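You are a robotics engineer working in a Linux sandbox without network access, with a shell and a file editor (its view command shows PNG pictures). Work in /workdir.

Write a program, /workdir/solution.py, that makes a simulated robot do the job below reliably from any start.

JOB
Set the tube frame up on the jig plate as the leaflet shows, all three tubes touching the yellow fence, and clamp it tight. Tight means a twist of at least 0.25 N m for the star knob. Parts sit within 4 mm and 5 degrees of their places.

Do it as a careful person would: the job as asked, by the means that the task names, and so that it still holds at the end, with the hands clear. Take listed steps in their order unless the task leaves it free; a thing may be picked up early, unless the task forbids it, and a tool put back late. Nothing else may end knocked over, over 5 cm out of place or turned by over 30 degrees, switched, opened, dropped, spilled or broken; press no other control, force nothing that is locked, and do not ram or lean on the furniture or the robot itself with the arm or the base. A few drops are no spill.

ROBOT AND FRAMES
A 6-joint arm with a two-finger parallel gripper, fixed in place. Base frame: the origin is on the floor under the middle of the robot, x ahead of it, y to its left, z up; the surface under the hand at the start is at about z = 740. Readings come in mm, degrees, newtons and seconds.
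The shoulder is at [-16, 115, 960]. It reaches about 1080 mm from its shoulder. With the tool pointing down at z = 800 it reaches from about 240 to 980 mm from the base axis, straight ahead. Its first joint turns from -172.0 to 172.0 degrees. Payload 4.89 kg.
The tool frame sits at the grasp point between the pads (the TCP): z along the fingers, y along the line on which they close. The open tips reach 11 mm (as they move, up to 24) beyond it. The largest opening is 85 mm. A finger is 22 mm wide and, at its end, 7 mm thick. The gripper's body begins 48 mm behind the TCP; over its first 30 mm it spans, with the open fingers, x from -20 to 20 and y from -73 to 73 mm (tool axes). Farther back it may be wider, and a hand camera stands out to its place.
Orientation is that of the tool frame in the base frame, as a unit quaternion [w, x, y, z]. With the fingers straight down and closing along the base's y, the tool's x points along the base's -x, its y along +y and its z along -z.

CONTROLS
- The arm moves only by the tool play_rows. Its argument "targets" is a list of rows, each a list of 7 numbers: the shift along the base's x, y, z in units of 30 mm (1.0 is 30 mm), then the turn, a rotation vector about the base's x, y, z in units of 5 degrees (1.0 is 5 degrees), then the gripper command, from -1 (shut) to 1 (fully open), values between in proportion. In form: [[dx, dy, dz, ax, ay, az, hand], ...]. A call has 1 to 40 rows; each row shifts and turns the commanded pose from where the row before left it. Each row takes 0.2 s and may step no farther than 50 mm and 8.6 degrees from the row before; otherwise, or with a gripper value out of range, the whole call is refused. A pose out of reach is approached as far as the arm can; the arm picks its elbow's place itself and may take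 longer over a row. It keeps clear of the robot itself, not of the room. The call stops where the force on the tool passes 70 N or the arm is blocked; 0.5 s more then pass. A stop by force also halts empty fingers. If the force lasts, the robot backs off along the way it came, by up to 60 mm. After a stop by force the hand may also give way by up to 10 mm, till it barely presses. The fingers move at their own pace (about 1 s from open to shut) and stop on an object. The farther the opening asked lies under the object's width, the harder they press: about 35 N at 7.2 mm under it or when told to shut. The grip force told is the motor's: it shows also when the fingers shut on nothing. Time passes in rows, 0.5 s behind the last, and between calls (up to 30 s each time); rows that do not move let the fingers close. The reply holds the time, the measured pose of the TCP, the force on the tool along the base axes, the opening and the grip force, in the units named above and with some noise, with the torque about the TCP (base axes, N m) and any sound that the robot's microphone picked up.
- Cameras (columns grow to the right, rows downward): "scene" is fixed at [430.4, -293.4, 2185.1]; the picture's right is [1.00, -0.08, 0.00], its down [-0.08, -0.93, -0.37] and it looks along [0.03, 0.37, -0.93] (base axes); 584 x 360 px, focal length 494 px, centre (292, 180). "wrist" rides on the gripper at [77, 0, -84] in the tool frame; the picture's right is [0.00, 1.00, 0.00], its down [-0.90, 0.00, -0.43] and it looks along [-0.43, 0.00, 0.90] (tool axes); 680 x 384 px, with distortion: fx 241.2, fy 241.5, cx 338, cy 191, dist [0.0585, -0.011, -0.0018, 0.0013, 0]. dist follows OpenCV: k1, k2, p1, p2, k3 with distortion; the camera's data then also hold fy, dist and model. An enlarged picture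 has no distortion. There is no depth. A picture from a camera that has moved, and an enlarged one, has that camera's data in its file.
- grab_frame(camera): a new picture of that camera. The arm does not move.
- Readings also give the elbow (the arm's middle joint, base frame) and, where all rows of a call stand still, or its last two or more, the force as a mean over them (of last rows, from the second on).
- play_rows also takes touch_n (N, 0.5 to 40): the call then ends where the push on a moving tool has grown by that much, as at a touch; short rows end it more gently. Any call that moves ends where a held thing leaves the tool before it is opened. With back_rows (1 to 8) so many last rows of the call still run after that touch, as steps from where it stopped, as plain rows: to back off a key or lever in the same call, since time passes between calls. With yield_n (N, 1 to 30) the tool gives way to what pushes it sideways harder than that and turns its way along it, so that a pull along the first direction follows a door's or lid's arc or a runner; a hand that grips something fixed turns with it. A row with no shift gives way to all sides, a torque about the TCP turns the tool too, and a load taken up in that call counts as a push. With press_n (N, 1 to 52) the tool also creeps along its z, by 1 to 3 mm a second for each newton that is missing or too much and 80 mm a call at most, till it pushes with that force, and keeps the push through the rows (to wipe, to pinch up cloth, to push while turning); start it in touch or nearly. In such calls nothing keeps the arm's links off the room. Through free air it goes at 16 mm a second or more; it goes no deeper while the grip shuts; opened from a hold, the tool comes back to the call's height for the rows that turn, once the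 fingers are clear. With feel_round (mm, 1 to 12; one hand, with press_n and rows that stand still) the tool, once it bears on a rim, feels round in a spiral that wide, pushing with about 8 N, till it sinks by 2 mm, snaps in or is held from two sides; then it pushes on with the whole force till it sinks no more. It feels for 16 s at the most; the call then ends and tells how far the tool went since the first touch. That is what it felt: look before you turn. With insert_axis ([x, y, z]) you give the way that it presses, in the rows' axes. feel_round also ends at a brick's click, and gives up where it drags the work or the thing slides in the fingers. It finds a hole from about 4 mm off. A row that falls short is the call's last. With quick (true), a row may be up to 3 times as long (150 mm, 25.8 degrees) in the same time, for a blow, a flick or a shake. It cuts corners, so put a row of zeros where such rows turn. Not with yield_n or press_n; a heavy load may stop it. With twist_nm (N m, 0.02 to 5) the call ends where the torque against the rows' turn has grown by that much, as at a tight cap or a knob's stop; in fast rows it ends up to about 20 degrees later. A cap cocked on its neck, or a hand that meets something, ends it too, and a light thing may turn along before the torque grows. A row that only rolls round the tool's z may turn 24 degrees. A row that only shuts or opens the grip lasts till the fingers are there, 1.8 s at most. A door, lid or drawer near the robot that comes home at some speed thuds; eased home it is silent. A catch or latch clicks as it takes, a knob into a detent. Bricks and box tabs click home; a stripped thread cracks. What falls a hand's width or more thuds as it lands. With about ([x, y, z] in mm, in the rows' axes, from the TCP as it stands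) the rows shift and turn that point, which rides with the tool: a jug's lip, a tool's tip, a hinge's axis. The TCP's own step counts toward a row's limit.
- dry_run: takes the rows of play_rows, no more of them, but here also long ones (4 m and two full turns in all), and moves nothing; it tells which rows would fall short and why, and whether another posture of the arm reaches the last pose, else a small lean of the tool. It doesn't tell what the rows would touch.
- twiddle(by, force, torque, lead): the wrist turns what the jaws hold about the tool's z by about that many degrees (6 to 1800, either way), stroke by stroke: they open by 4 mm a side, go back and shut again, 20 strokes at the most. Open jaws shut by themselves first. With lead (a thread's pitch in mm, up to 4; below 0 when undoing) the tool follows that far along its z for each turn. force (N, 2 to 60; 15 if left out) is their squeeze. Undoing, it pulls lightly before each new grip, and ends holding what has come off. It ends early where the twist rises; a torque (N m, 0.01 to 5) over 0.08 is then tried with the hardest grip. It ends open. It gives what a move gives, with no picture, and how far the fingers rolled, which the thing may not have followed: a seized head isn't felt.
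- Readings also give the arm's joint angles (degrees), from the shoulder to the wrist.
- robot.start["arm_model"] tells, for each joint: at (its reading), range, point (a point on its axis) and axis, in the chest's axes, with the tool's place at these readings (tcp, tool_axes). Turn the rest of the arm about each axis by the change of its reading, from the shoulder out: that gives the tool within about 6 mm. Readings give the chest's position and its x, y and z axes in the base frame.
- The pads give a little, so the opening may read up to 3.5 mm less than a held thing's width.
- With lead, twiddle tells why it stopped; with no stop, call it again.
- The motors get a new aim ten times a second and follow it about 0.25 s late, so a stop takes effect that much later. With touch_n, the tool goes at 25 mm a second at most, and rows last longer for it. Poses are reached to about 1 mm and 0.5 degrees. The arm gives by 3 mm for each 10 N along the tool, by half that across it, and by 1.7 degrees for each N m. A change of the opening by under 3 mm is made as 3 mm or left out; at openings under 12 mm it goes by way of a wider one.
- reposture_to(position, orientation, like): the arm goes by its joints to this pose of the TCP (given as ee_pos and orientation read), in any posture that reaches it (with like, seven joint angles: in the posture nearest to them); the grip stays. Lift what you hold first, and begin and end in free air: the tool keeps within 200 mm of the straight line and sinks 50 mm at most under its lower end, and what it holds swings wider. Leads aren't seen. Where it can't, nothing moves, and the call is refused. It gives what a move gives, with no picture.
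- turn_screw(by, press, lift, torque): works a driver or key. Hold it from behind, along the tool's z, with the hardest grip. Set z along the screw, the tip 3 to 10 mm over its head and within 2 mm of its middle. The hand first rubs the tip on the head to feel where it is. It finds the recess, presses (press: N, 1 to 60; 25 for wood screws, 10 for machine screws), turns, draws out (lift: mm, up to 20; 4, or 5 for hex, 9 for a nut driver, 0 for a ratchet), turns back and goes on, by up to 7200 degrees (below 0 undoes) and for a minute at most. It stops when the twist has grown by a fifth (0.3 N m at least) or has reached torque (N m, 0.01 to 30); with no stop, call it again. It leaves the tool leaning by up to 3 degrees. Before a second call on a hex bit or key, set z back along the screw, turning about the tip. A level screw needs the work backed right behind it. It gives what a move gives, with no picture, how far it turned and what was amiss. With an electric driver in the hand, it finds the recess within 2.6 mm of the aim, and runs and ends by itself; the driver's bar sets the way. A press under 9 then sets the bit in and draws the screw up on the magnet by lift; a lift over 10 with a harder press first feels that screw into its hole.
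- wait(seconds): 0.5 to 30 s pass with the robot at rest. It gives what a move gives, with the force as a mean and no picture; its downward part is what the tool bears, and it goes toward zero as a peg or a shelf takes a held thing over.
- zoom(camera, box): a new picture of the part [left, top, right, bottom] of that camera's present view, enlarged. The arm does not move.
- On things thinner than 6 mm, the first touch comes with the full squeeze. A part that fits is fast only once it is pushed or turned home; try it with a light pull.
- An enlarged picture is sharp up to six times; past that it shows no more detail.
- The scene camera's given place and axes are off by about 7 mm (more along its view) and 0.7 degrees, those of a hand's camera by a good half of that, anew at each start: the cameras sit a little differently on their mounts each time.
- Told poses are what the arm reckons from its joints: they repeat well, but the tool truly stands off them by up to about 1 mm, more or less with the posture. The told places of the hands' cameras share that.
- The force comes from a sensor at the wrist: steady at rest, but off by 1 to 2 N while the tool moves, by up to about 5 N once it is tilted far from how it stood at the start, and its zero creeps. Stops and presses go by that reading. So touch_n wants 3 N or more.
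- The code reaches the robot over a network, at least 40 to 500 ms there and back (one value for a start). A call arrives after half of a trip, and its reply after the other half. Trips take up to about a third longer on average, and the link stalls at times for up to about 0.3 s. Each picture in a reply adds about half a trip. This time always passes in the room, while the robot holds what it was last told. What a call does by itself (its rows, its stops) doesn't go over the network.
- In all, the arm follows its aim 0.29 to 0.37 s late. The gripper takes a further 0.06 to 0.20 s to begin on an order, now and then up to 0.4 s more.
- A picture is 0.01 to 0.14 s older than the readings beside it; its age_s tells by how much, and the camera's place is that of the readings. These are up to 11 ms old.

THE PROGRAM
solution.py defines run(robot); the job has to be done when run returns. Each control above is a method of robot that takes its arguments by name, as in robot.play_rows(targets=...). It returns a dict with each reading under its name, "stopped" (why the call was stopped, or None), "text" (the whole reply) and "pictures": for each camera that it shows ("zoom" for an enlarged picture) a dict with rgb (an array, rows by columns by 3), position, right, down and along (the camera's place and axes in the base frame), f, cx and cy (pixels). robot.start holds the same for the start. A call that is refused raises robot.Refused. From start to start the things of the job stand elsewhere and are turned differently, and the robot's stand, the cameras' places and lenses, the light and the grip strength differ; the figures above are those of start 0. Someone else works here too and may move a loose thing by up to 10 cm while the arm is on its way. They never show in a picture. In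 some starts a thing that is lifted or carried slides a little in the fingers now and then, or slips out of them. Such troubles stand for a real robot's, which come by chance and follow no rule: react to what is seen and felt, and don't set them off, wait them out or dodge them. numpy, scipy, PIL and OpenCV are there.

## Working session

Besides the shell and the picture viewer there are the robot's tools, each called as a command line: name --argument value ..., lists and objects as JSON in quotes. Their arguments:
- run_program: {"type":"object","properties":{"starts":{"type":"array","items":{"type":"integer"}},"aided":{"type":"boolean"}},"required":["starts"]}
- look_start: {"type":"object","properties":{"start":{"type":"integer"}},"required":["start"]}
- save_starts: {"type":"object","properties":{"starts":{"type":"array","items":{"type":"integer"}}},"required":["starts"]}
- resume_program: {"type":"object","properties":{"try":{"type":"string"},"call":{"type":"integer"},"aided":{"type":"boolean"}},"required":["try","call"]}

Start 0 reads:
clock: 0.0
ee_pos: [473.6, 433.6, 1100.0]
orientation: [0.0, 0.0, 1.0, 0.0]
ft_force: [0.0, 0.0, 0.0]
torque: [0.0, 0.0, 0.0]
width: 85.3
gripper_force: 0.0
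joint angles: [33.4, 12.6, 0.0, 82.1, 94.8, 90.0, 33.4]
elbow: [133.9, 56.9, 1375.1]
chest position: [-0.0, 0.0, 959.7]
chest axes: [[1.0, 0.0002, 0.0], [-0.0002, 1.0, 0.0], [0.0, 0.0, 1.0]]
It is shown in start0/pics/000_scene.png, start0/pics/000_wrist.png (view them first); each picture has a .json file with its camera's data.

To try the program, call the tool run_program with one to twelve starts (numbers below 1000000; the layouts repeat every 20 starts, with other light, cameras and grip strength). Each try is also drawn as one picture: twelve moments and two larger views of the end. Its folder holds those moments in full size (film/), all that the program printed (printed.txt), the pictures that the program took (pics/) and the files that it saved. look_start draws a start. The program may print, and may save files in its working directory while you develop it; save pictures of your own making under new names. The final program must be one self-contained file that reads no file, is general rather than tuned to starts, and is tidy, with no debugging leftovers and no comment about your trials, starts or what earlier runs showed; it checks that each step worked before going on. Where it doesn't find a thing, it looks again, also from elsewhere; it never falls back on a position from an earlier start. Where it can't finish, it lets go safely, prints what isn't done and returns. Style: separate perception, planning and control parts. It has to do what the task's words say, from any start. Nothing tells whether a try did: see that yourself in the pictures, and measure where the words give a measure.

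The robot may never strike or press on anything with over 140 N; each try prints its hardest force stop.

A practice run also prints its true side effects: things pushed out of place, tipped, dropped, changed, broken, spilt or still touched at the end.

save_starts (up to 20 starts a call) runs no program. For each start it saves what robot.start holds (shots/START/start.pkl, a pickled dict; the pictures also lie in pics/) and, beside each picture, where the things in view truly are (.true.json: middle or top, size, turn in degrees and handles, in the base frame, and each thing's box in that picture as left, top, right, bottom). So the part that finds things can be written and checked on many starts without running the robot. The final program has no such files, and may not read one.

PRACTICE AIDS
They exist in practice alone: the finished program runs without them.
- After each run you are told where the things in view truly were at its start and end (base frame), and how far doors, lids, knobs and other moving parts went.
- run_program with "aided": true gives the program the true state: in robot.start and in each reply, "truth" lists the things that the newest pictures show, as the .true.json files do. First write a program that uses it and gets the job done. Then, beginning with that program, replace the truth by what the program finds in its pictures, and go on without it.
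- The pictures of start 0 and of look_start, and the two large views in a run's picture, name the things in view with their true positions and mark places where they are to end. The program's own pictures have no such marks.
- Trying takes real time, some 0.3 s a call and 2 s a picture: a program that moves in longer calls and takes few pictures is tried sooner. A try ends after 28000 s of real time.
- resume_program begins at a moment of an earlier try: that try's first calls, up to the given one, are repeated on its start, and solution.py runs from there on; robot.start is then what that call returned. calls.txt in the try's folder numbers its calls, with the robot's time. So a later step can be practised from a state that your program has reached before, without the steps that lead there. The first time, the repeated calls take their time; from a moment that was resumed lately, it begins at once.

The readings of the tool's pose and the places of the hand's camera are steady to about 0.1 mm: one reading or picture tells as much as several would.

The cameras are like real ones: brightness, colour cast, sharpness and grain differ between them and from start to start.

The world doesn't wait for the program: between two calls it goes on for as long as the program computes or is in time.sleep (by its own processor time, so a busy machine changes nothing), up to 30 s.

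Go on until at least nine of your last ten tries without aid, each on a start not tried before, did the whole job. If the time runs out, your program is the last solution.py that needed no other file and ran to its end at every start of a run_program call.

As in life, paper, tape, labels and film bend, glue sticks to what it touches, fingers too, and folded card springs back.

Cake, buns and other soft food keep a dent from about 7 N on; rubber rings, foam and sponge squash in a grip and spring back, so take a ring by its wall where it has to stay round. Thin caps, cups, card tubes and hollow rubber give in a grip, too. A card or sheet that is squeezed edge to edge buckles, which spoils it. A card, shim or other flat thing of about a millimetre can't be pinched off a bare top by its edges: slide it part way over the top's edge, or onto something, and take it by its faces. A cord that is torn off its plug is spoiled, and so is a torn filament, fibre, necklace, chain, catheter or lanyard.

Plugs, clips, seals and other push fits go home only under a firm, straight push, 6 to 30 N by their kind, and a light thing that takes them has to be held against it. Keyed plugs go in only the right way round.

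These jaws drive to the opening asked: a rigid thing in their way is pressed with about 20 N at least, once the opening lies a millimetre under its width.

```bash
cd /workdir; ls -laR . | head -50; cat start0/pics/*.json; nproc; free -g; python3 -c "import numpy, scipy, cv2, PIL; print(numpy.__version__, scipy.__version__, cv2.__version__, PIL.__version__)"
```

```text
.:
total 16
drwxr-xr-x  4 agent agent 4096 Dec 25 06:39 .
drwxr-xr-x 22 root  root  4096 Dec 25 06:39 ..
drwxr-xr-x  2 agent agent 4096 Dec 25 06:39 pics
drwxr-xr-x  3 agent agent 4096 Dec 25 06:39 start0

./pics:
total 8
drwxr-xr-x 2 agent agent 4096 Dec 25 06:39 .
drwxr-xr-x 4 agent agent 4096 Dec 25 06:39 ..

./start0:
total 12
drwxr-xr-x 3 agent agent 4096 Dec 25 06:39 .
drwxr-xr-x 4 agent agent 4096 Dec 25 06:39 ..
drwxr-xr-x 2 agent agent 4096 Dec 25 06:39 pics

./start0/pics:
total 672
drwxr-xr-x 2 agent agent   4096 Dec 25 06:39 .
drwxr-xr-x 3 agent agent   4096 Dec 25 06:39 ..
-rw-r--r-- 1 agent agent    196 Jan  1  1970 000_scene.json
-rw-r--r-- 1 agent agent 295706 Jan  1  1970 000_scene.png
-rw-r--r-- 1 agent agent    272 Jan  1  1970 000_wrist.json
-rw-r--r-- 1 agent agent 372637 Jan  1  1970 000_wrist.png
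{"position": [430.4, -293.4, 2185.1], "right": [0.9966, -0.0826, 0.0], "down": [-0.0768, -0.926, -0.3696], "along": [0.0305, 0.3684, -0.9292], "f": 494.5, "cx": 292.0, "cy": 180.0, "age_s": 0.095}{"position": [396.9, 433.5, 1184.7], "right": [-0.0004, 1.0, 0.0011], "down": [0.9018, -0.0002, 0.4322], "along": [0.4322, 0.0012, -0.9018], "f": 241.2, "cx": 338.0, "cy": 191.0, "fy": 241.5, "dist": [0.0585, -0.011, -0.0018, 0.0013, 0], "model": "radial", "age_s": 0.083}2
               total        used        free      shared  buff/cache   available
Mem:               3           0           3           0           0           3
Swap:              0           0           0
2.3.5 1.16.1 4.12.0 12.3.0
```

View /workdir/start0/pics/000_scene.png

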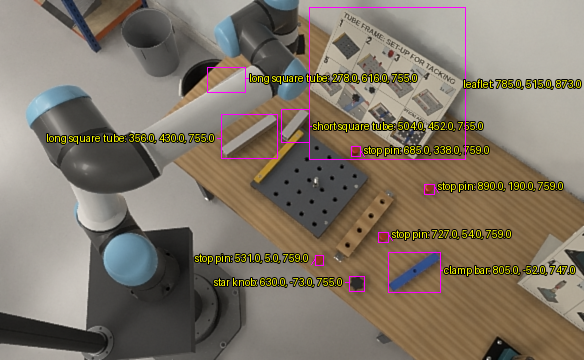

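View /workdir/start0/pics/000_wrist.png

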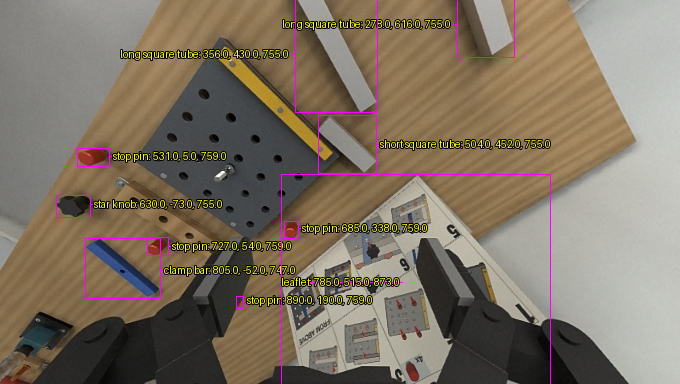

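save_starts --starts '[0,1,2,3,4,5,6,7,8,9,10,11,12,13,14,15,16,17,18,19]'

```text
shots/0: start.pkl, pics/000_scene.true.json, pics/000_wrist.true.json
shots/1: start.pkl, pics/000_scene.true.json, pics/000_wrist.true.json
shots/2: start.pkl, pics/000_scene.true.json, pics/000_wrist.true.json
shots/3: start.pkl, pics/000_scene.true.json, pics/000_wrist.true.json
shots/4: start.pkl, pics/000_scene.true.json, pics/000_wrist.true.json
shots/5: start.pkl, pics/000_scene.true.json, pics/000_wrist.true.json
shots/6: start.pkl, pics/000_scene.true.json, pics/000_wrist.true.json
shots/7: start.pkl, pics/000_scene.true.json, pics/000_wrist.true.json
shots/8: start.pkl, pics/000_scene.true.json, pics/000_wrist.true.json
shots/9: start.pkl, pics/000_scene.true.json, pics/000_wrist.true.json
shots/10: start.pkl, pics/000_scene.true.json, pics/000_wrist.true.json
shots/11: start.pkl, pics/000_scene.true.json, pics/000_wrist.true.json
shots/12: start.pkl, pics/000_scene.true.json, pics/000_wrist.true.json
shots/13: start.pkl, pics/000_scene.true.json, pics/000_wrist.true.json
shots/14: start.pkl, pics/000_scene.true.json, pics/000_wrist.true.json
shots/15: start.pkl, pics/000_scene.true.json, pics/000_wrist.true.json
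shots/16: start.pkl, pics/000_scene.true.json, pics/000_wrist.true.json
shots/17: start.pkl, pics/000_scene.true.json, pics/000_wrist.true.json
shots/18: start.pkl, pics/000_scene.true.json, pics/000_wrist.true.json
shots/19: start.pkl, pics/000_scene.true.json, pics/000_wrist.true.json
```

look_start --start 1

```text
clock: 0.0
ee_pos: [97.0, 586.2, 1076.7]
orientation: [0.0, 0.0, 1.0, 0.0]
ft_force: [0.0, 0.0, 0.0]
torque: [0.0, 0.0, 0.0]
width: 85.1
gripper_force: 0.0
joint angles: [73.2, 11.4, 0.0, 87.1, 98.5, 90.0, 73.2]
elbow: [78.0, 82.9, 1377.0]
chest position: [0.0, 0.0, 960.1]
chest axes: [[1.0, 0.0, 0.0], [0.0, 1.0, 0.0], [0.0, 0.0, 1.0]]
pictures: runs/002_start1/pics/000_scene.png, runs/002_start1/pics/000_wrist.png
```

```bash
cd /workdir; ls -R shots/0; cat shots/0/pics/000_scene.true.json; echo; cat shots/0/pics/000_wrist.true.json; python3 -c "
import pickle
d=pickle.load(open('shots/0/start.pkl','rb'))
for k,v in d.items():
    if k=='pictures':
        for c,p in v.items():
            print(c,{a:(b if a!='rgb' else b.shape) for a,b in p.items()})
    else: print(k,v)
"
```

```text
shots/0:
pics
start.pkl

shots/0/pics:
000_scene.json
000_scene.png
000_scene.true.json
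000_wrist.json
000_wrist.png
000_wrist.true.json
{"time_s": 0.0, "things": [{"name": "stop pin", "centre": [685.0, 338.0, 759.0], "size": [25.0, 25.0, 38.0], "yaw": 86.0, "tilt": 0, "foot_top_z": [740.0, 778.0], "box": [351, 146, 360, 156]}, {"name": "stop pin", "centre": [890.0, 190.0, 759.0], "size": [25.0, 25.0, 38.0], "yaw": -139.0, "tilt": 0, "foot_top_z": [740.0, 778.0], "box": [424, 184, 434, 194]}, {"name": "stop pin", "centre": [531.0, 5.0, 759.0], "size": [25.0, 25.0, 38.0], "yaw": 137.0, "tilt": 0, "foot_top_z": [740.0, 778.0], "box": [315, 255, 323, 265]}, {"name": "stop pin", "centre": [727.0, 54.0, 759.0], "size": [25.0, 25.0, 38.0], "yaw": -31.0, "tilt": 0, "foot_top_z": [740.0, 778.0], "box": [378, 232, 388, 242]}, {"name": "long square tube", "centre": [278.0, 616.0, 755.0], "size": [200.0, 30.0, 30.0], "yaw": 35.0, "tilt": 0, "foot_top_z": [740.0, 770.0], "box": [207, 67, 245, 92]}, {"name": "long square tube", "centre": [356.0, 430.0, 755.0], "size": [200.0, 30.0, 30.0], "yaw": 33.0, "tilt": 0, "foot_top_z": [740.0, 770.0], "box": [221, 114, 277, 158]}, {"name": "short square tube", "centre": [504.0, 452.0, 755.0], "size": [113.0, 30.0, 30.0], "yaw": 48.0, "tilt": 0, "foot_top_z": [740.0, 770.0], "box": [281, 109, 309, 142]}, {"name": "clamp bar", "centre": [805.0, -52.0, 747.0], "size": [25.0, 170.0, 14.0], "yaw": 118.0, "tilt": 0, "foot_top_z": [740.0, 754.0], "box": [388, 252, 440, 292]}, {"name": "star knob", "centre": [630.0, -73.0, 755.0], "size": [42.0, 37.0, 31.0], "yaw": -168.0, "tilt": 0, "foot_top_z": [740.0, 771.0], "box": [349, 276, 364, 291]}, {"name": "leaflet", "centre": [785.0, 515.0, 873.0], "size": [420.0, 193.0, 265.0], "yaw": -44.0, "tilt": 0, "foot_top_z": [740.0, 1005.0], "box": [309, 7, 465, 159]}]}
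{"time_s": 0.0, "things": [{"name": "stop pin", "centre": [685.0, 338.0, 759.0], "size": [25.0, 25.0, 38.0], "yaw": 86.0, "tilt": 0, "foot_top_z": [740.0, 778.0], "box": [284, 221, 298, 238]}, {"name": "stop pin", "centre": [890.0, 190.0, 759.0], "size": [25.0, 25.0, 38.0], "yaw": -139.0, "tilt": 0, "foot_top_z": [740.0, 778.0], "box": [236, 296, 243, 308]}, {"name": "stop pin", "centre": [531.0, 5.0, 759.0], "size": [25.0, 25.0, 38.0], "yaw": 137.0, "tilt": 0, "foot_top_z": [740.0, 778.0], "box": [77, 148, 109, 166]}, {"name": "stop pin", "centre": [727.0, 54.0, 759.0], "size": [25.0, 25.0, 38.0], "yaw": -31.0, "tilt": 0, "foot_top_z": [740.0, 778.0], "box": [147, 237, 168, 255]}, {"name": "long square tube", "centre": [278.0, 616.0, 755.0], "size": [200.0, 30.0, 30.0], "yaw": 35.0, "tilt": 0, "foot_top_z": [740.0, 770.0], "box": [457, -9, 514, 57]}, {"name": "long square tube", "centre": [356.0, 430.0, 755.0], "size": [200.0, 30.0, 30.0], "yaw": 33.0, "tilt": 0, "foot_top_z": [740.0, 770.0], "box": [295, -5, 377, 112]}, {"name": "short square tube", "centre": [504.0, 452.0, 755.0], "size": [113.0, 30.0, 30.0], "yaw": 48.0, "tilt": 0, "foot_top_z": [740.0, 770.0], "box": [318, 115, 376, 173]}, {"name": "clamp bar", "centre": [805.0, -52.0, 747.0], "size": [25.0, 170.0, 14.0], "yaw": 118.0, "tilt": 0, "foot_top_z": [740.0, 754.0], "box": [85, 238, 160, 298]}, {"name": "star knob", "centre": [630.0, -73.0, 755.0], "size": [42.0, 37.0, 31.0], "yaw": -168.0, "tilt": 0, "foot_top_z": [740.0, 771.0], "box": [56, 195, 90, 217]}, {"name": "leaflet", "centre": [785.0, 515.0, 873.0], "size": [420.0, 193.0, 265.0], "yaw": -44.0, "tilt": 0, "foot_top_z": [740.0, 1005.0], "box": [281, 174, 550, 390]}]}stopped None
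text clock: 0.0
ee_pos: [473.6, 433.6, 1100.0]
orientation: [0.0, 0.0, 1.0, 0.0]
ft_force: [0.0, 0.0, 0.0]
torque: [0.0, 0.0, 0.0]
width: 85.3
gripper_force: 0.0
joint angles: [33.4, 12.6, 0.0, 82.1, 94.8, 90.0, 33.4]
elbow: [133.9, 56.9, 1375.1]
chest position: [-0.0, 0.0, 959.7]
chest axes: [[1.0, 0.0002, 0.0], [-0.0002, 1.0, 0.0], [0.0, 0.0, 1.0]]
clock 0.0
ee_pos [473.6, 433.6, 1100.0]
orientation [0.0, 0.0, 1.0, 0.0]
ft_force [0.0, 0.0, 0.0]
torque [0.0, 0.0, 0.0]
width 85.3
gripper_force 0.0
joint angles [33.4, 12.6, 0.0, 82.1, 94.8, 90.0, 33.4]
elbow [133.9, 56.9, 1375.1]
chest position [-0.0, 0.0, 959.7]
chest axes [[1.0, 0.0002, 0.0], [-0.0002, 1.0, 0.0], [0.0, 0.0, 1.0]]
scene {'position': array([ 430.4, -293.4, 2185.1]), 'right': array([ 0.9966, -0.0826,  0.    ]), 'down': array([-0.0768, -0.926 , -0.3696]), 'along': array([ 0.0305,  0.3684, -0.9292]), 'f': 494.5, 'cx': 292.0, 'cy': 180.0, 'age_s': 0.095, 'rgb': (360, 584, 3)}
wrist {'position': array([ 396.9,  433.5, 1184.7]), 'right': array([-4.0e-04,  1.0e+00,  1.1e-03]), 'down': array([ 9.018e-01, -2.000e-04,  4.322e-01]), 'along': array([ 0.4322,  0.0012, -0.9018]), 'f': 241.2, 'cx': 338.0, 'cy': 191.0, 'fy': 241.5, 'dist': array([ 0.0585, -0.011 , -0.0018,  0.0013,  0.    ]), 'model': 'radial', 'age_s': 0.083, 'rgb': (384, 680, 3)}
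arm_model {'at': [33.4, 12.64, 0.0, 82.12, 94.82, 90.0, 33.38], 'range': [[-170.0, 170.0], [-95.0, 112.0], [0.0, 0.0], [2.0, 164.0], [-66.0, 273.0], [-170.0, 170.0], [-175.0, 175.0]], 'point': [[60.0, 0.0, 0.0], [-16.0, 115.2, 0.0], [-16.0, 115.2, 0.0], [133.8, 57.0, 414.7], [459.9, 272.1, 382.1], [390.0, 378.1, 382.1], [473.6, 433.2, 282.2]], 'axis': [[0.0, 0.0, 1.0], [-0.5505, 0.8348, 0.0], [0.0, 0.0, 0.0], [-0.5505, 0.8348, 0.0], [0.5505, -0.8348, 0.0], [-0.8348, -0.5505, -0.001], [0.0008, 0.0005, -1.0]], 'slides': [False, False, False, False, False, False, False], 'tcp': [473.7, 433.3, 140.2], 'tool_axes': [[-1.0, -0.0003, -0.0008], [-0.0003, 1.0, 0.0005], [0.0008, 0.0005, -1.0]]}
```

```bash
cd /workdir; python3 -c "
import pickle, numpy as np
from PIL import Image
for part in range(2):
    ims=[]
    for s in range(part*10,part*10+10):
        d=pickle.load(open(f'shots/{s}/start.pkl','rb'))
        ims.append(d['pictures']['scene']['rgb'])
        p=d['pictures']['scene']
        print(s,d['ee_pos'],p['position'],p['along'],p['f'],p['rgb'].shape, d['pictures']['wrist']['rgb'].shape, d['pictures']['wrist']['f'])
    W=Image.new('RGB',(584*3,360*4))
    for i,im in enumerate(ims):
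        W.paste(Image.fromarray(im),(584*(i%3),360*(i//3)))
    W.save(f'sheet{part}.png')
"
```

```text
0 [473.6, 433.6, 1100.0] [ 430.4 -293.4 2185.1] [ 0.0305  0.3684 -0.9292] 494.5 (360, 584, 3) (384, 680, 3) 241.2
1 [97.0, 586.2, 1076.7] [ 355.3  424.6 1872. ] [ 0.1237 -0.0365 -0.9916] 277.6 (360, 584, 3) (384, 680, 3) 241.2
2 [572.3, -257.5, 1116.1] [ 367.7  111.9 1884.9] [ 0.1286 -0.0013 -0.9917] 296.8 (360, 584, 3) (384, 680, 3) 241.2
3 [115.6, 570.5, 1085.5] [ 421.    26.8 1854. ] [ 0.0235  0.2685 -0.963 ] 294.5 (360, 584, 3) (384, 680, 3) 241.2
4 [226.8, 382.8, 1085.9] [ 411.9  137.1 1892.1] [ 0.1063  0.1476 -0.9833] 424.5 (360, 584, 3) (384, 680, 3) 241.2
5 [369.6, 515.7, 1053.9] [ 625.7 -257.  1635.6] [ 0.0227  0.6383 -0.7695] 406.2 (360, 584, 3) (384, 680, 3) 241.2
6 [551.6, 97.4, 1019.5] [ 349.6  340.2 1840.9] [ 0.1636  0.0575 -0.9849] 338.0 (360, 584, 3) (384, 680, 3) 241.2
7 [560.4, -12.4, 1037.2] [ 149.7  438.4 1827. ] [ 3.042e-01 -7.000e-04 -9.526e-01] 412.6 (360, 584, 3) (384, 680, 3) 241.2
8 [590.5, 65.7, 1025.7] [ 217.1  276.6 1904.4] [ 0.2022  0.091  -0.9751] 434.8 (360, 584, 3) (384, 680, 3) 241.2
9 [315.2, 460.3, 1085.7] [ 261.4  208.9 2187.7] [ 0.0806  0.1554 -0.9846] 494.5 (360, 584, 3) (384, 680, 3) 241.2
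10 [559.3, 39.6, 1119.5] [ 114.8  405.7 1853.6] [ 0.3434  0.0174 -0.939 ] 380.7 (360, 584, 3) (384, 680, 3) 241.2
11 [545.4, 334.6, 1073.4] [ 414.6 -362.5 1626.8] [ 0.0328  0.6141 -0.7885] 490.0 (360, 584, 3) (384, 680, 3) 241.2
12 [360.5, 476.0, 1079.1] [ 595.9  -89.1 1830. ] [ 0.0277  0.4182 -0.9079] 399.2 (360, 584, 3) (384, 680, 3) 241.2
13 [384.4, 495.2, 1088.5] [ 178.5  -48.5 2111.8] [ 0.2407  0.2767 -0.9303] 494.5 (360, 584, 3) (384, 680, 3) 241.2
14 [410.0, 218.0, 1077.9] [ 552.   133.2 1828.9] [ 0.066   0.2993 -0.9519] 408.2 (360, 584, 3) (384, 680, 3) 241.2
15 [559.3, 148.6, 1043.7] [ -65.3  424.3 2200.9] [ 0.3375  0.018  -0.9411] 494.5 (360, 584, 3) (384, 680, 3) 241.2
16 [531.2, 313.3, 1045.3] [ 686.    51.8 1828. ] [-0.0898  0.3093 -0.9467] 343.9 (360, 584, 3) (384, 680, 3) 241.2
17 [559.5, -24.6, 1013.1] [ 131.3  391.5 1865.3] [ 0.3055 -0.0679 -0.9498] 444.2 (360, 584, 3) (384, 680, 3) 241.2
18 [579.0, -23.6, 1039.8] [   5.   296.7 2173.5] [ 0.2637 -0.0386 -0.9638] 459.9 (360, 584, 3) (384, 680, 3) 241.2
19 [318.1, 340.6, 1044.4] [ 160.6   77.2 2189.1] [ 0.2167  0.1282 -0.9678] 494.5 (360, 584, 3) (384, 680, 3) 241.2
```

View /workdir/sheet0.png

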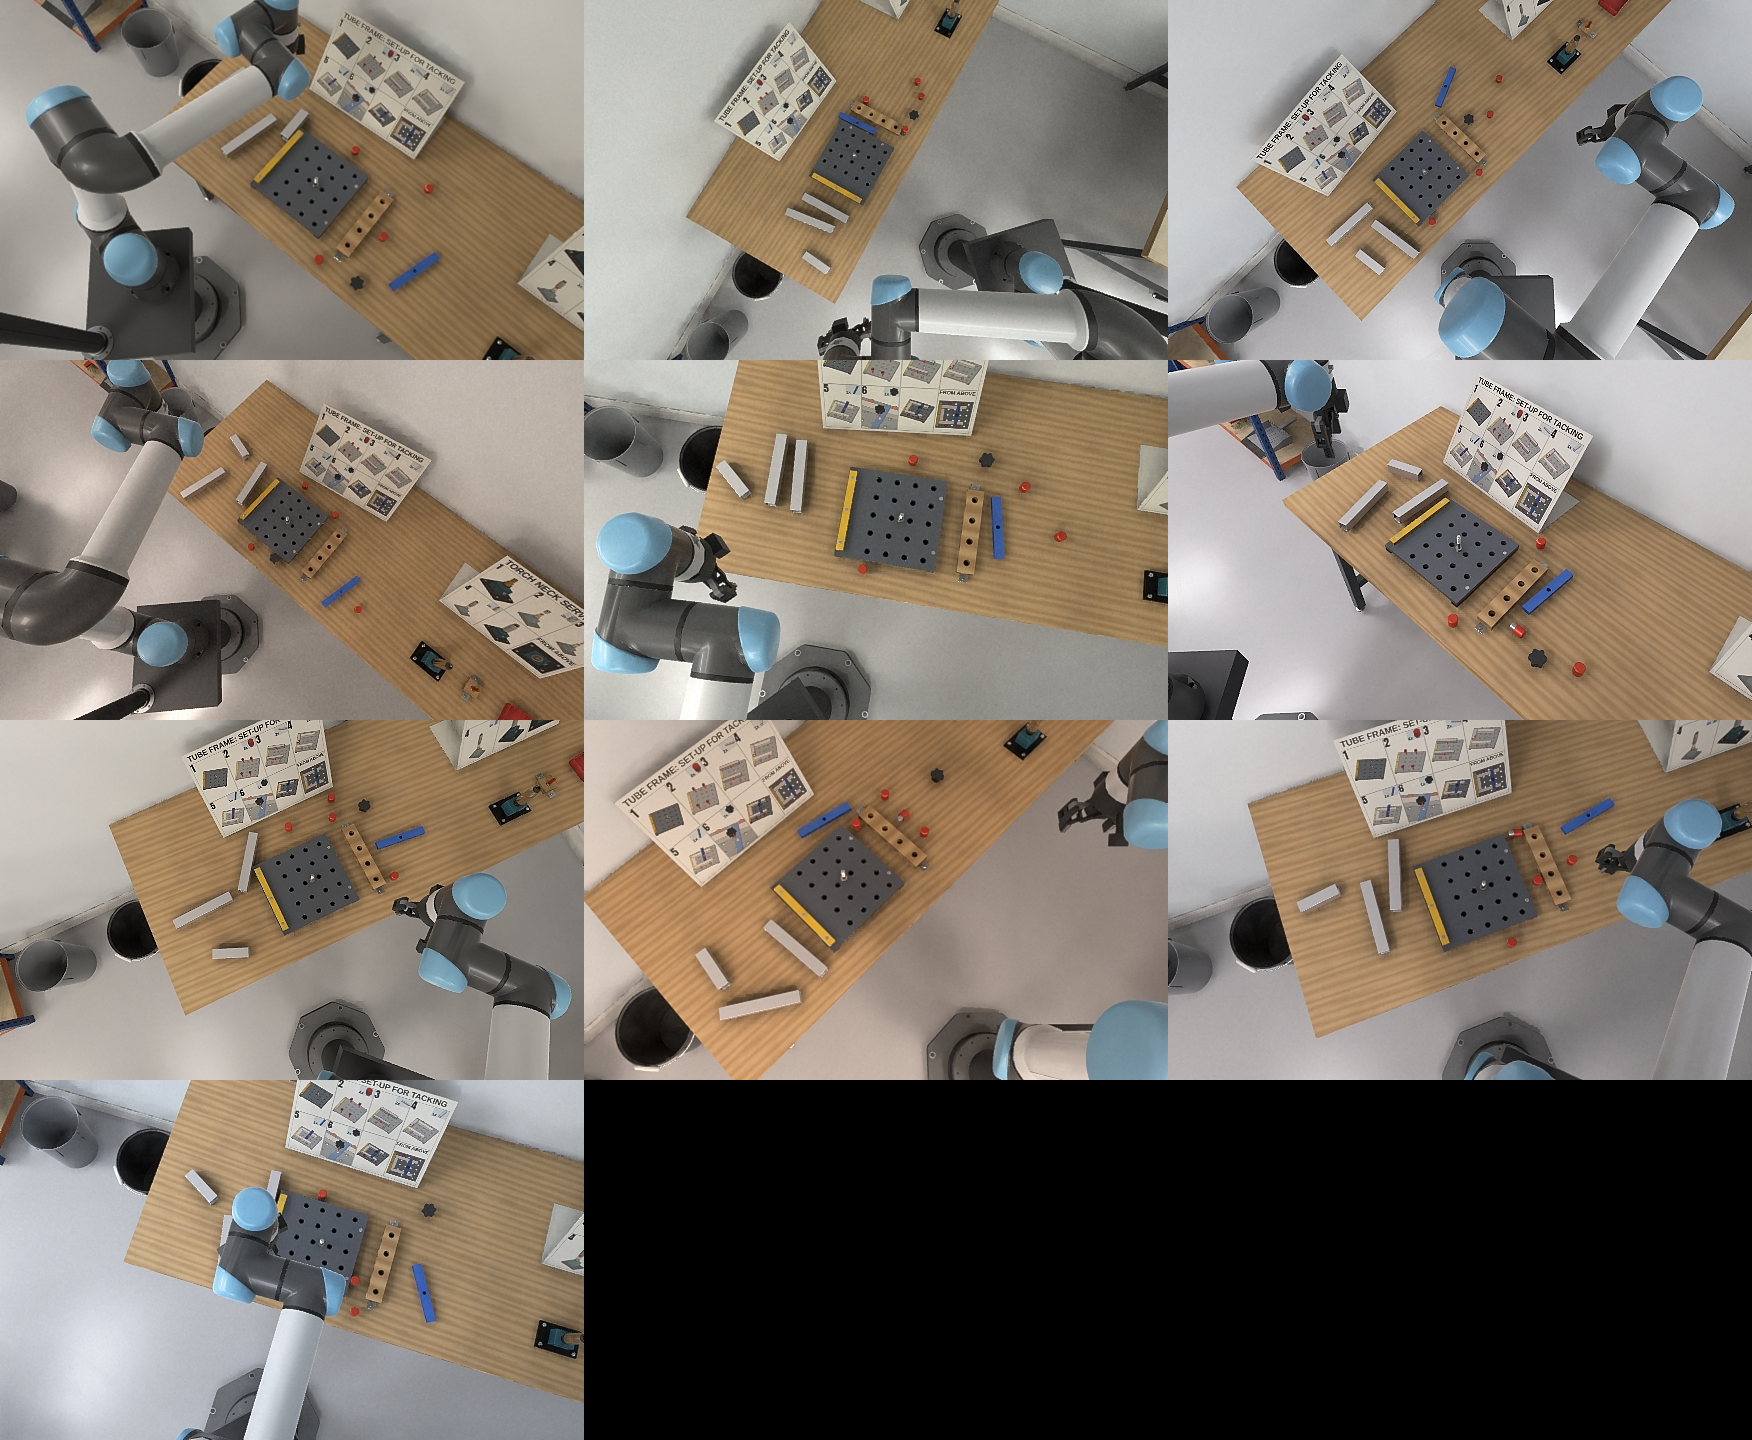

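View /workdir/sheet1.png

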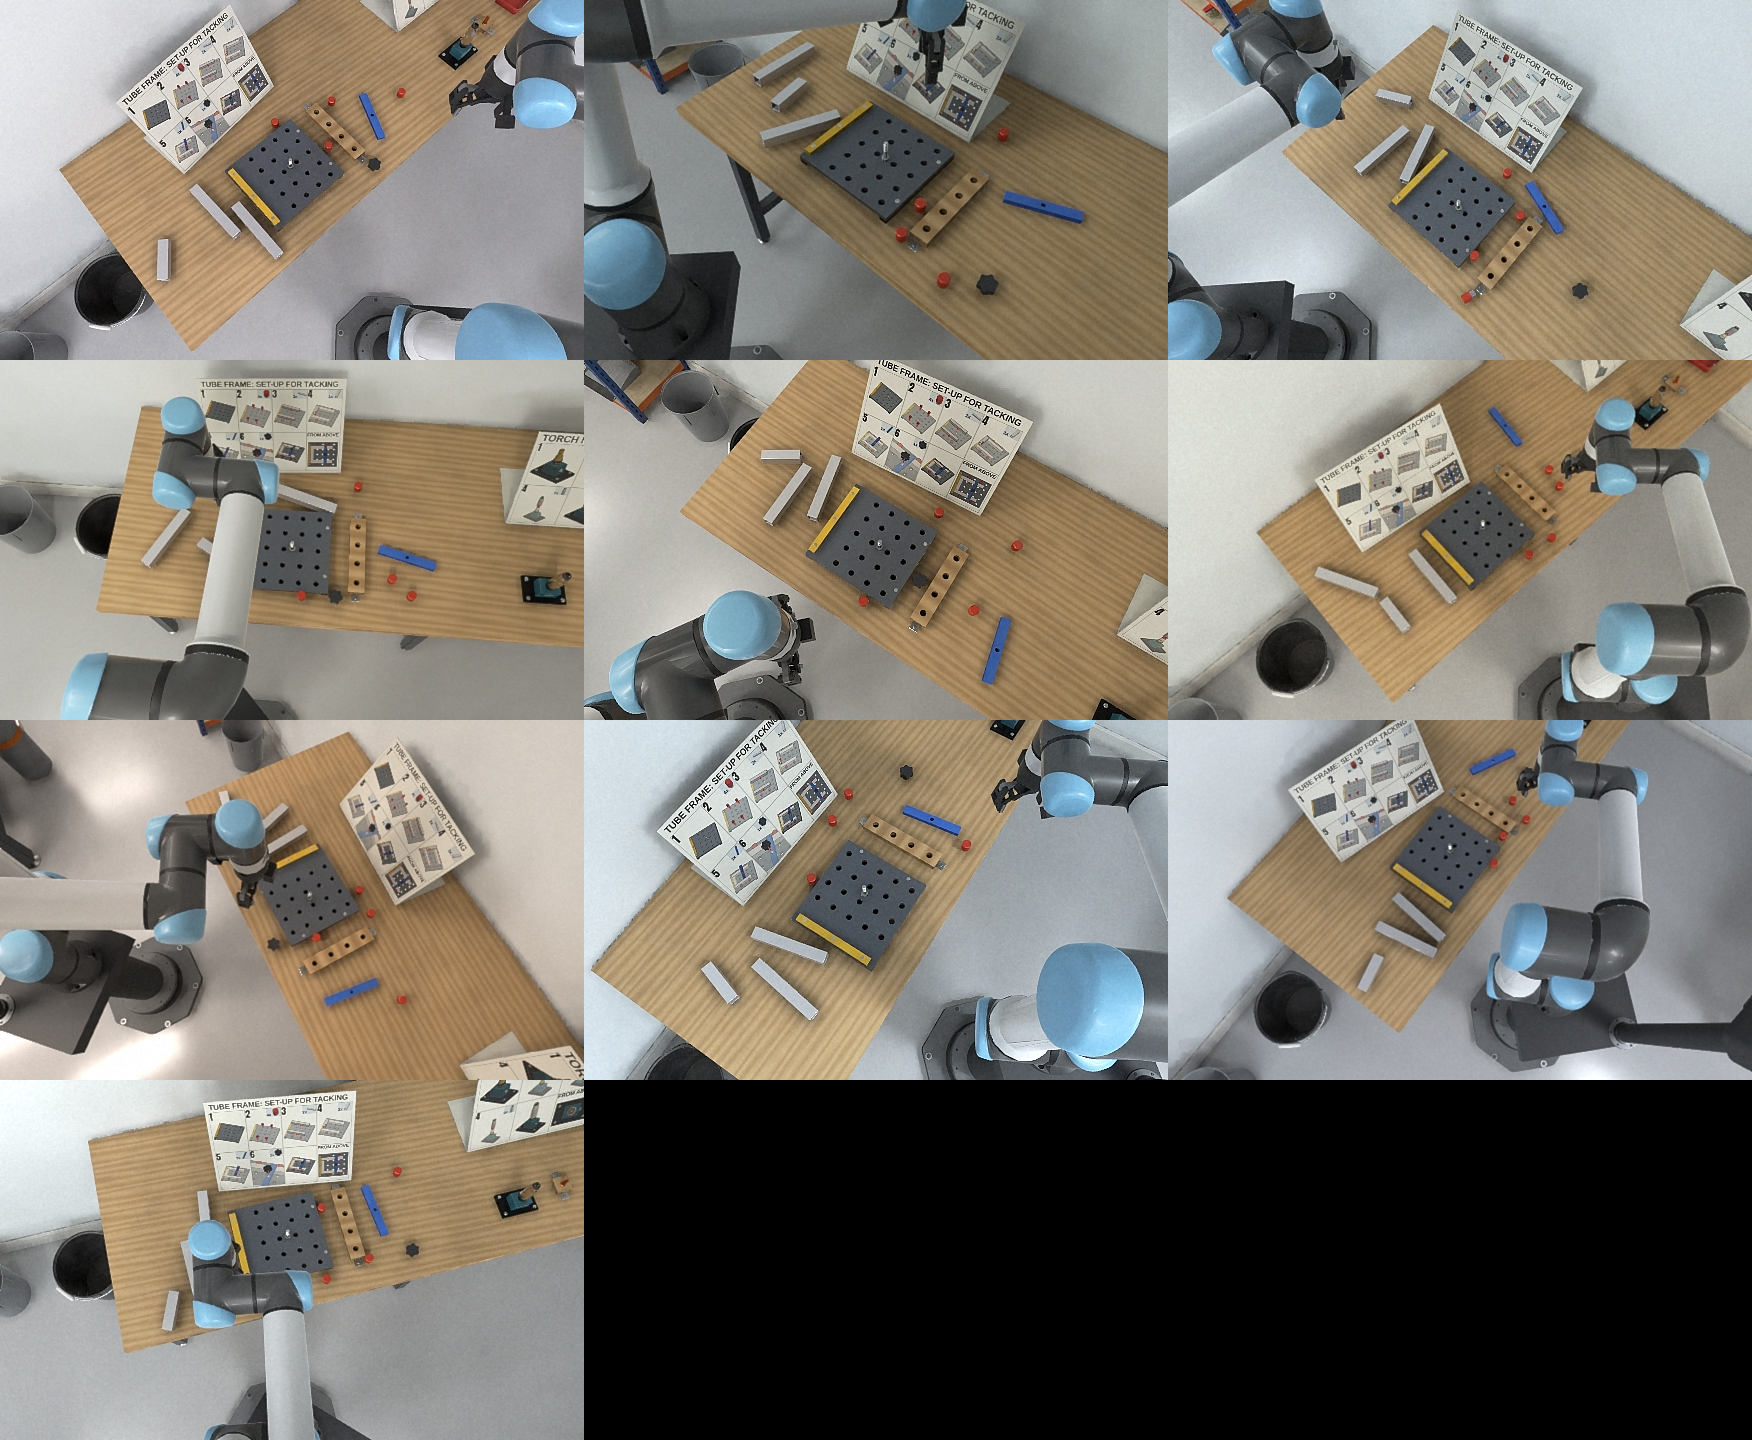

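```bash
cd /workdir; python3 -c "
import json
for s in range(20):
    th={}
    for c in ('scene','wrist'):
        for t in json.load(open(f'shots/{s}/pics/000_{c}.true.json'))['things']:
            th[(t['name'],tuple(t['centre']))]=t
    print('--',s, ' | '.join(f\"{t['name'].replace(' square tube','').replace('stop ','')} {[int(x) for x in t['centre']]} y{int(t['yaw'])}\"+(f\" TILT{t['tilt']} sz{t['size']}\" if t['tilt'] else '')+(f\" sz{t['size']}\" if s<3 or 'tube' in t['name'] and t['size'] not in ([200,30,30],[113,30,30]) else '') for t in th.values()))
"
cat > solution.py <<'EOF'
import numpy as np
from PIL import Image
def run(robot):
    t=[x for x in robot.start['truth'] if x['name']=='leaflet'] if isinstance(robot.start['truth'],list) else None
    print(robot.start['truth'])
    r=robot.zoom(camera='scene',box=[820-584,0,990-584,80])
    r=robot.zoom(camera='scene',box=[240,240-130,400,240])
    print(r['text'])
    print({k:(v if k!='rgb' else v.shape) for k,v in r['pictures']['zoom'].items()})
EOF
```

```text
-- 0 pin [685, 338, 759] y86 sz[25.0, 25.0, 38.0] | pin [890, 190, 759] y-139 sz[25.0, 25.0, 38.0] | pin [531, 5, 759] y137 sz[25.0, 25.0, 38.0] | pin [727, 54, 759] y-31 sz[25.0, 25.0, 38.0] | long [278, 616, 755] y35 sz[200.0, 30.0, 30.0] | long [356, 430, 755] y33 sz[200.0, 30.0, 30.0] | short [504, 452, 755] y48 sz[113.0, 30.0, 30.0] | clamp bar [805, -52, 747] y118 sz[25.0, 170.0, 14.0] | star knob [630, -73, 755] y-168 sz[42.0, 37.0, 31.0] | leaflet [785, 515, 873] y-44 sz[420.0, 193.0, 265.0]
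-- 1 pin [669, 222, 765] y-60 TILT8 sz[25.0, 25.0, 38.0] sz[25.0, 25.0, 38.0] | pin [854, 108, 759] y-13 sz[25.0, 25.0, 38.0] | pin [837, 339, 759] y-119 sz[25.0, 25.0, 38.0] | pin [787, 113, 759] y22 sz[25.0, 25.0, 38.0] | long [452, 618, 755] y-134 sz[200.0, 30.0, 30.0] | long [421, 690, 755] y52 sz[200.0, 30.0, 30.0] | short [256, 707, 755] y-140 sz[113.0, 30.0, 30.0] | clamp bar [756, 400, 747] y137 sz[25.0, 170.0, 14.0] | star knob [719, 166, 755] y-8 sz[42.0, 37.0, 31.0]
-- 2 pin [546, 34, 759] y150 sz[25.0, 25.0, 38.0] | pin [364, 210, 759] y179 sz[25.0, 25.0, 38.0] | pin [918, -52, 759] y96 sz[25.0, 25.0, 38.0] | pin [773, -13, 759] y-114 sz[25.0, 25.0, 38.0] | long [303, 348, 755] y53 sz[200.0, 30.0, 30.0] | long [360, 515, 755] y-47 sz[200.0, 30.0, 30.0] | short [223, 437, 755] y52 sz[113.0, 30.0, 30.0] | clamp bar [895, 159, 747] y69 sz[25.0, 170.0, 14.0] | star knob [756, 69, 755] y-59 sz[42.0, 37.0, 31.0]
-- 3 pin [293, 323, 759] y38 | pin [634, 427, 759] y-96 | pin [673, 54, 759] y53 | pin [527, 565, 759] y-87 | long [107, 614, 755] y-148 | long [308, 600, 755] y-124 | short [262, 776, 755] y118 | clamp bar [622, 126, 747] y121 | star knob [380, 271, 755] y-43
-- 4 pin [457, 257, 759] y-179 | pin [946, 184, 759] y-42 | pin [744, 422, 759] y162 | pin [936, 23, 759] y-32 | long [424, 622, 755] y47 | long [465, 570, 755] y-128 | short [312, 667, 755] y-86 | clamp bar [821, 139, 747] y-35 | star knob [910, 305, 755] y20
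-- 5 pin [784, 177, 752] y-134 TILT90 sz[25.0, 25.0, 38.0] | pin [632, 200, 759] y76 | pin [880, 426, 759] y143 | pin [904, 71, 759] y81 | long [549, 613, 755] y-137 | long [378, 602, 755] y59 | short [492, 753, 755] y-28 | clamp bar [878, 284, 747] y-51 | star knob [818, 100, 755] y-134
-- 6 pin [718, 131, 759] y-69 | pin [764, 512, 759] y70 | pin [846, 384, 759] y180 | pin [910, 409, 759] y-108 | long [608, 598, 755] y-170 | long [408, 677, 755] y-43 | short [310, 543, 755] y112 | clamp bar [859, 145, 747] y-141 | star knob [922, 295, 755] y149
-- 7 pin [715, 488, 759] y31 | pin [747, 354, 752] y-134 TILT90 sz[25.0, 25.0, 38.0] | pin [689, 294, 759] y68 | pin [811, 405, 759] y71 | long [357, 644, 755] y50 | long [213, 723, 755] y-78 | short [304, 853, 755] y38 | clamp bar [738, 582, 747] y33 | star knob [878, 247, 755] y-115
-- 8 pin [684, 150, 759] y121 | pin [591, 215, 759] y19 | pin [406, 213, 759] y-35 | pin [699, 324, 753] y28 TILT90 sz[25.0, 25.0, 38.0] | long [448, 579, 755] y28 | long [322, 576, 755] y41 | short [303, 737, 755] y141 | clamp bar [834, 154, 747] y56 | star knob [710, 44, 755] y-28
-- 9 pin [553, 580, 759] y-110 | pin [409, 297, 759] y126 | pin [466, 232, 759] y-7 | pin [511, 309, 759] y-164 | long [401, 632, 755] y50 | long [224, 569, 755] y56 | short [246, 773, 755] y105 | clamp bar [673, 185, 747] y164 | star knob [808, 390, 755] y-88
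-- 10 pin [623, 334, 759] y-171 | pin [785, 329, 759] y-55 | pin [829, 101, 759] y-25 | pin [695, 507, 759] y-6 | long [346, 535, 755] y45 | long [396, 664, 755] y-133 | short [245, 791, 755] y9 | clamp bar [748, 195, 747] y111 | star knob [570, 192, 755] y-72
-- 11 pin [568, 60, 759] y-114 | pin [495, 168, 759] y16 | pin [543, 239, 759] y94 | pin [769, 438, 759] y-92 | long [276, 499, 755] y20 | long [222, 757, 755] y44 | short [241, 626, 755] y52 | clamp bar [815, 233, 747] y67 | star knob [651, 47, 755] y-124 | leaflet [608, 655, 873] y-45
-- 12 pin [653, 167, 759] y-144 | pin [630, 65, 752] y117 TILT90 sz[25.0, 25.0, 38.0] | pin [770, 406, 759] y66 | pin [791, 272, 759] y-70 | long [507, 496, 755] y65 | long [401, 515, 755] y43 | short [435, 705, 755] y160 | clamp bar [867, 300, 747] y-156 | star knob [921, 56, 755] y147
-- 13 pin [668, 88, 759] y176 | pin [441, 220, 759] y59 | pin [799, 366, 759] y4 | pin [674, 17, 759] y-130 | long [650, 444, 755] y-63 | long [258, 617, 755] y-163 | short [337, 485, 755] y104 | clamp bar [753, 107, 747] y-150 | star knob [511, 155, 755] y-56 | leaflet [706, 655, 873] y-41
-- 14 pin [982, 375, 759] y112 | pin [819, 232, 759] y12 | pin [801, 512, 759] y172 | pin [546, 314, 759] y-151 | long [504, 660, 755] y-120 | long [400, 661, 755] y47 | short [396, 786, 755] y-12 | clamp bar [853, 125, 747] y-34 | star knob [702, 337, 755] y76
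-- 15 pin [490, 197, 759] y-77 | pin [671, 171, 759] y156 | pin [431, 267, 759] y171 | pin [729, 204, 759] y84 | long [314, 820, 755] y74 | long [347, 560, 755] y43 | short [223, 662, 755] y-138 | clamp bar [900, 351, 747] y126 | star knob [785, 91, 755] y-33
-- 16 pin [1002, 188, 759] y23 | pin [857, 421, 759] y-146 | pin [711, 295, 759] y55 | pin [803, 488, 759] y-168 | long [506, 579, 755] y51 | long [434, 634, 755] y64 | short [277, 664, 755] y122 | clamp bar [856, 169, 747] y-52 | star knob [589, 236, 755] y-134
-- 17 pin [590, 42, 759] y38 | pin [819, 326, 759] y-6 | pin [744, 387, 759] y-87 | pin [584, 472, 759] y1 | long [419, 559, 755] y-122 | long [313, 588, 755] y37 | short [362, 742, 755] y-150 | clamp bar [695, 110, 747] y143 | star knob [856, 146, 755] y111
-- 18 pin [573, 59, 759] y-137 | pin [694, 4, 759] y-116 | pin [619, -28, 759] y32 | pin [485, 104, 759] y34 | long [347, 366, 755] y39 | long [283, 413, 755] y56 | short [198, 530, 755] y-33 | clamp bar [860, 41, 747] y-162 | star knob [790, -66, 755] y6
-- 19 pin [680, 265, 759] y27 | pin [493, 141, 759] y-67 | pin [907, 119, 759] y115 | pin [612, 62, 759] y110 | long [461, 548, 755] y38 | long [310, 494, 755] y47 | short [181, 487, 755] y23 | clamp bar [764, 121, 747] y140 | star knob [703, -38, 755] y146
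```

run_program --starts '[4]' --aided true

```text
start 4: the program ran to its end; ended at 1 s after 2 calls; force stops 0; side effects: none; picture: runs/003_start4/film.png
truly, at the start (base frame, mm): stop pin middle [457.0, 257.0, 759.0], turned -179.0 degrees; stop pin middle [946.0, 184.0, 759.0], turned -42.0 degrees; stop pin middle [744.0, 422.0, 759.0], turned 162.0 degrees; stop pin middle [936.0, 23.0, 759.0], turned -32.0 degrees; long square tube middle [424.0, 622.0, 755.0], turned 47.0 degrees; long square tube middle [465.0, 570.0, 755.0], turned -128.0 degrees; short square tube middle [312.0, 667.0, 755.0], turned -86.0 degrees; clamp bar middle [821.0, 139.0, 747.0], turned -35.0 degrees; star knob middle [910.0, 305.0, 755.0], turned 20.0 degrees
truly, at the end (base frame, mm): stop pin middle [457.0, 257.0, 759.0], turned -179.0 degrees; stop pin middle [946.0, 184.0, 759.0], turned -42.0 degrees; stop pin middle [744.0, 422.0, 759.0], turned 162.0 degrees; stop pin middle [936.0, 23.0, 759.0], turned -32.0 degrees; long square tube middle [424.0, 622.0, 755.0], turned 47.0 degrees; long square tube middle [465.0, 570.0, 755.0], turned -128.0 degrees; short square tube middle [312.0, 667.0, 755.0], turned -86.0 degrees; clamp bar middle [821.0, 139.0, 747.0], turned -35.0 degrees; star knob middle [910.0, 305.0, 755.0], turned 20.0 degrees
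[{'name': 'stop pin', 'centre': [457.0, 257.0, 759.0], 'size': [25.0, 25.0, 38.0], 'yaw': -179.0, 'tilt': 0, 'foot_top_z': [740.0, 778.0]}, {'name': 'stop pin', 'centre': [946.0, 184.0, 759.0], 'size': [25.0, 25.0, 38.0], 'yaw': -42.0, 'tilt': 0, 'foot_top_z': [740.0, 778.0]}, {'name': 'stop pin', 'centre': [744.0, 422.0, 759.0], 'size': [25.0, 25.0, 38.0], 'yaw': 162.0, 'tilt': 0, 'foot_top_z': [740.0, 778.0]}, {'name': 'stop pin', 'centre': [936.0, 23.0, 759.0], 'size': [25.0, 25.0, 38.0], 'yaw': -32.0, 'tilt': 0, 'foot_top_z': [740.0, 778.0]}, {'name': 'long square tube', 'centre': [424.0, 622.0, 755.0], 'size': [200.0, 30.0, 30.0], 'yaw': 47.0, 'tilt': 0, 'foot_top_z': [740.0, 770.0]}, {'name': 'long square tube', 'centre': [465.0, 570.0, 755.0], 'size': [200.0, 30.0, 30.0], 'yaw': -128.0, 'tilt': 0, 'foot_top_z': [740.0, 770.0]}, {'name': 'short square tube', 'centre': [312.0, 667.0, 755.0], 'size': [113.0, 30.0, 30.0], 'yaw': -86.0, 'tilt': 0, 'foot_top_z': [740.0, 770.0]}, {'name': 'clamp bar', 'centre': [821.0, 139.0, 747.0], 'size': [25.0, 170.0, 14.0], 'yaw': -35.0, 'tilt': 0, 'foot_top_z': [740.0, 754.0]}, {'name': 'star knob', 'centre': [910.0, 305.0, 755.0], 'size': [42.0, 37.0, 31.0], 'yaw': 20.0, 'tilt': 0, 'foot_top_z': [740.0, 771.0]}]
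2.77 times; it has an f, cx and cy of its own
{'position': array([ 411.9,  137.1, 1892.1]), 'right': array([ 0.8114, -0.5845,  0.    ]), 'down': array([-0.5748, -0.7979, -0.1819]), 'along': array([ 0.1063,  0.1476, -0.9833]), 'f': 1175.5, 'cx': 214.5, 'cy': 193.8, 'age_s': 0.037, 'rgb': (360, 584, 3)}
```

```bash
cd /workdir; mkdir -p dev; cat > dev/lib0.py <<'EOF'
import numpy as np, pickle, os
from scipy.spatial.transform import Rotation as Rot
from PIL import Image
def quatR(q): return Rot.from_quat([q[1],q[2],q[3],q[0]])
DOWN=Rot.from_matrix(np.diag([-1.,1,-1]))
def down(yaw): return Rot.from_euler('z',yaw,degrees=True)*DOWN
class Arm:
    def __init__(s,robot):
        s.r=robot; s.last=robot.start; s.p=np.array(robot.start['ee_pos']); s.R=quatR(robot.start['orientation']); s.h=1.0
    def rows(s,p,R,step=45,ang=8):
        d=np.array(p,float)-s.p; rv=(R*s.R.inv()).as_rotvec(degrees=True)
        n=int(max(1,np.ceil(np.linalg.norm(d)/step),np.ceil(np.linalg.norm(rv)/ang)))
        return [list(d/n/30)+list(rv/n/5)+[s.h]]*n
    def go(s,p=None,R=None,h=None,step=45,ang=8,hold=0,**kw):
        p=s.p if p is None else np.array(p,float); R=s.R if R is None else R
        if h is not None: s.h=h
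        rows=s.rows(p,R,step,ang)+[[0]*6+[s.h]]*hold
        while rows:
            r=s.r.play_rows(targets=rows[:40],**kw); rows=rows[40:]
            if r['stopped']: break
        s.last=r
        if r['stopped'] or kw:
            s.p=np.array(r['ee_pos']); s.R=quatR(r['orientation'])
        else: s.p=p; s.R=R
        return r
EOF
cat dev/lib0.py - > solution.py <<'EOF'
def run(robot):
    a=Arm(robot)
    r=robot.zoom(camera='scene',box=[309,7,465,159])
    # leaflet at 785,515 facing (-0.69,-0.72)
    n=np.array([np.cos(np.radians(46)),np.sin(np.radians(46)),0])
    c=np.array([785,515,873.])
    R=down(46)
    tilt=Rot.from_rotvec(np.radians(-25)*np.array([-n[1],n[0],0]))
    R=tilt*R
    camdir=R.apply([-.43,0,.9]); print(camdir)
    campos=c-camdir*330
    p=campos-R.apply([77,0,-84])
    r=a.go(p,R); print(r['text'], list(r['pictures']))
    r=robot.grab_frame(camera='wrist')
    for box in ([170,60,510,300],[170,70,350,190],[330,70,510,190],[170,170,350,290],[330,170,510,290]):
        r=robot.zoom(camera='wrist',box=box); print(r['text'])
    r=a.go([560,230,960],down(46))
    r=robot.grab_frame(camera='wrist')
    r=robot.zoom(camera='wrist',box=[170,0,510,192])
EOF
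```

```text
(no output)
```

run_program --starts '[0]'

```text
start 0: the program ran to its end; ended at 5 s after 11 calls; force stops 0; side effects: none; picture: runs/004_start0/film.png
truly, at the start (base frame, mm): stop pin middle [685.0, 338.0, 759.0], turned 86.0 degrees; stop pin middle [890.0, 190.0, 759.0], turned -139.0 degrees; stop pin middle [531.0, 5.0, 759.0], turned 137.0 degrees; stop pin middle [727.0, 54.0, 759.0], turned -31.0 degrees; long square tube middle [278.0, 616.0, 755.0], turned 35.0 degrees; long square tube middle [356.0, 430.0, 755.0], turned 33.0 degrees; short square tube middle [504.0, 452.0, 755.0], turned 48.0 degrees; clamp bar middle [805.0, -52.0, 747.0], turned 118.0 degrees; star knob middle [630.0, -73.0, 755.0], turned -168.0 degrees; leaflet middle [785.0, 515.0, 873.0], turned -44.0 degrees
truly, at the end (base frame, mm): stop pin middle [685.0, 338.0, 759.0], turned 86.0 degrees; stop pin middle [890.0, 190.0, 759.0], turned -139.0 degrees; stop pin middle [531.0, 5.0, 759.0], turned 137.0 degrees; stop pin middle [727.0, 54.0, 759.0], turned -31.0 degrees; long square tube middle [278.0, 616.0, 755.0], turned 35.0 degrees; long square tube middle [356.0, 430.0, 755.0], turned 33.0 degrees; short square tube middle [504.0, 452.0, 755.0], turned 48.0 degrees; clamp bar middle [805.0, -52.0, 747.0], turned 118.0 degrees; star knob middle [630.0, -73.0, 755.0], turned -168.0 degrees; leaflet middle [785.0, 515.0, 873.0], turned -44.0 degrees
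[ 0.53493473  0.55394113 -0.63395116]
clock: 2.2
ee_pos: [682.0, 407.6, 1038.2]
orientation: [0.199, -0.382, 0.898, 0.086]
ft_force: [1.3, 1.2, -0.2]
torque: [-0.15, 0.15, 0.0]
width: 85.3
gripper_force: 0.1
joint angles: [19.1, 23.4, 0.0, 86.1, 132.0, 78.8, -24.7]
elbow: [217.1, 62.2, 1349.8]
joints allow a turn about the tool's z of: [200.0, -150.0]
chest position: [-0.0, 0.0, 959.7]
chest axes: [[1.0, -0.0001, 0.0], [0.0001, 1.0, 0.0], [0.0, 0.0, 1.0]] []
1.63 times; it has an f, cx and cy of its own
3.26 times; it has an f, cx and cy of its own
3.26 times; it has an f, cx and cy of its own
3.23 times; it has an f, cx and cy of its own
3.23 times; it has an f, cx and cy of its own
```

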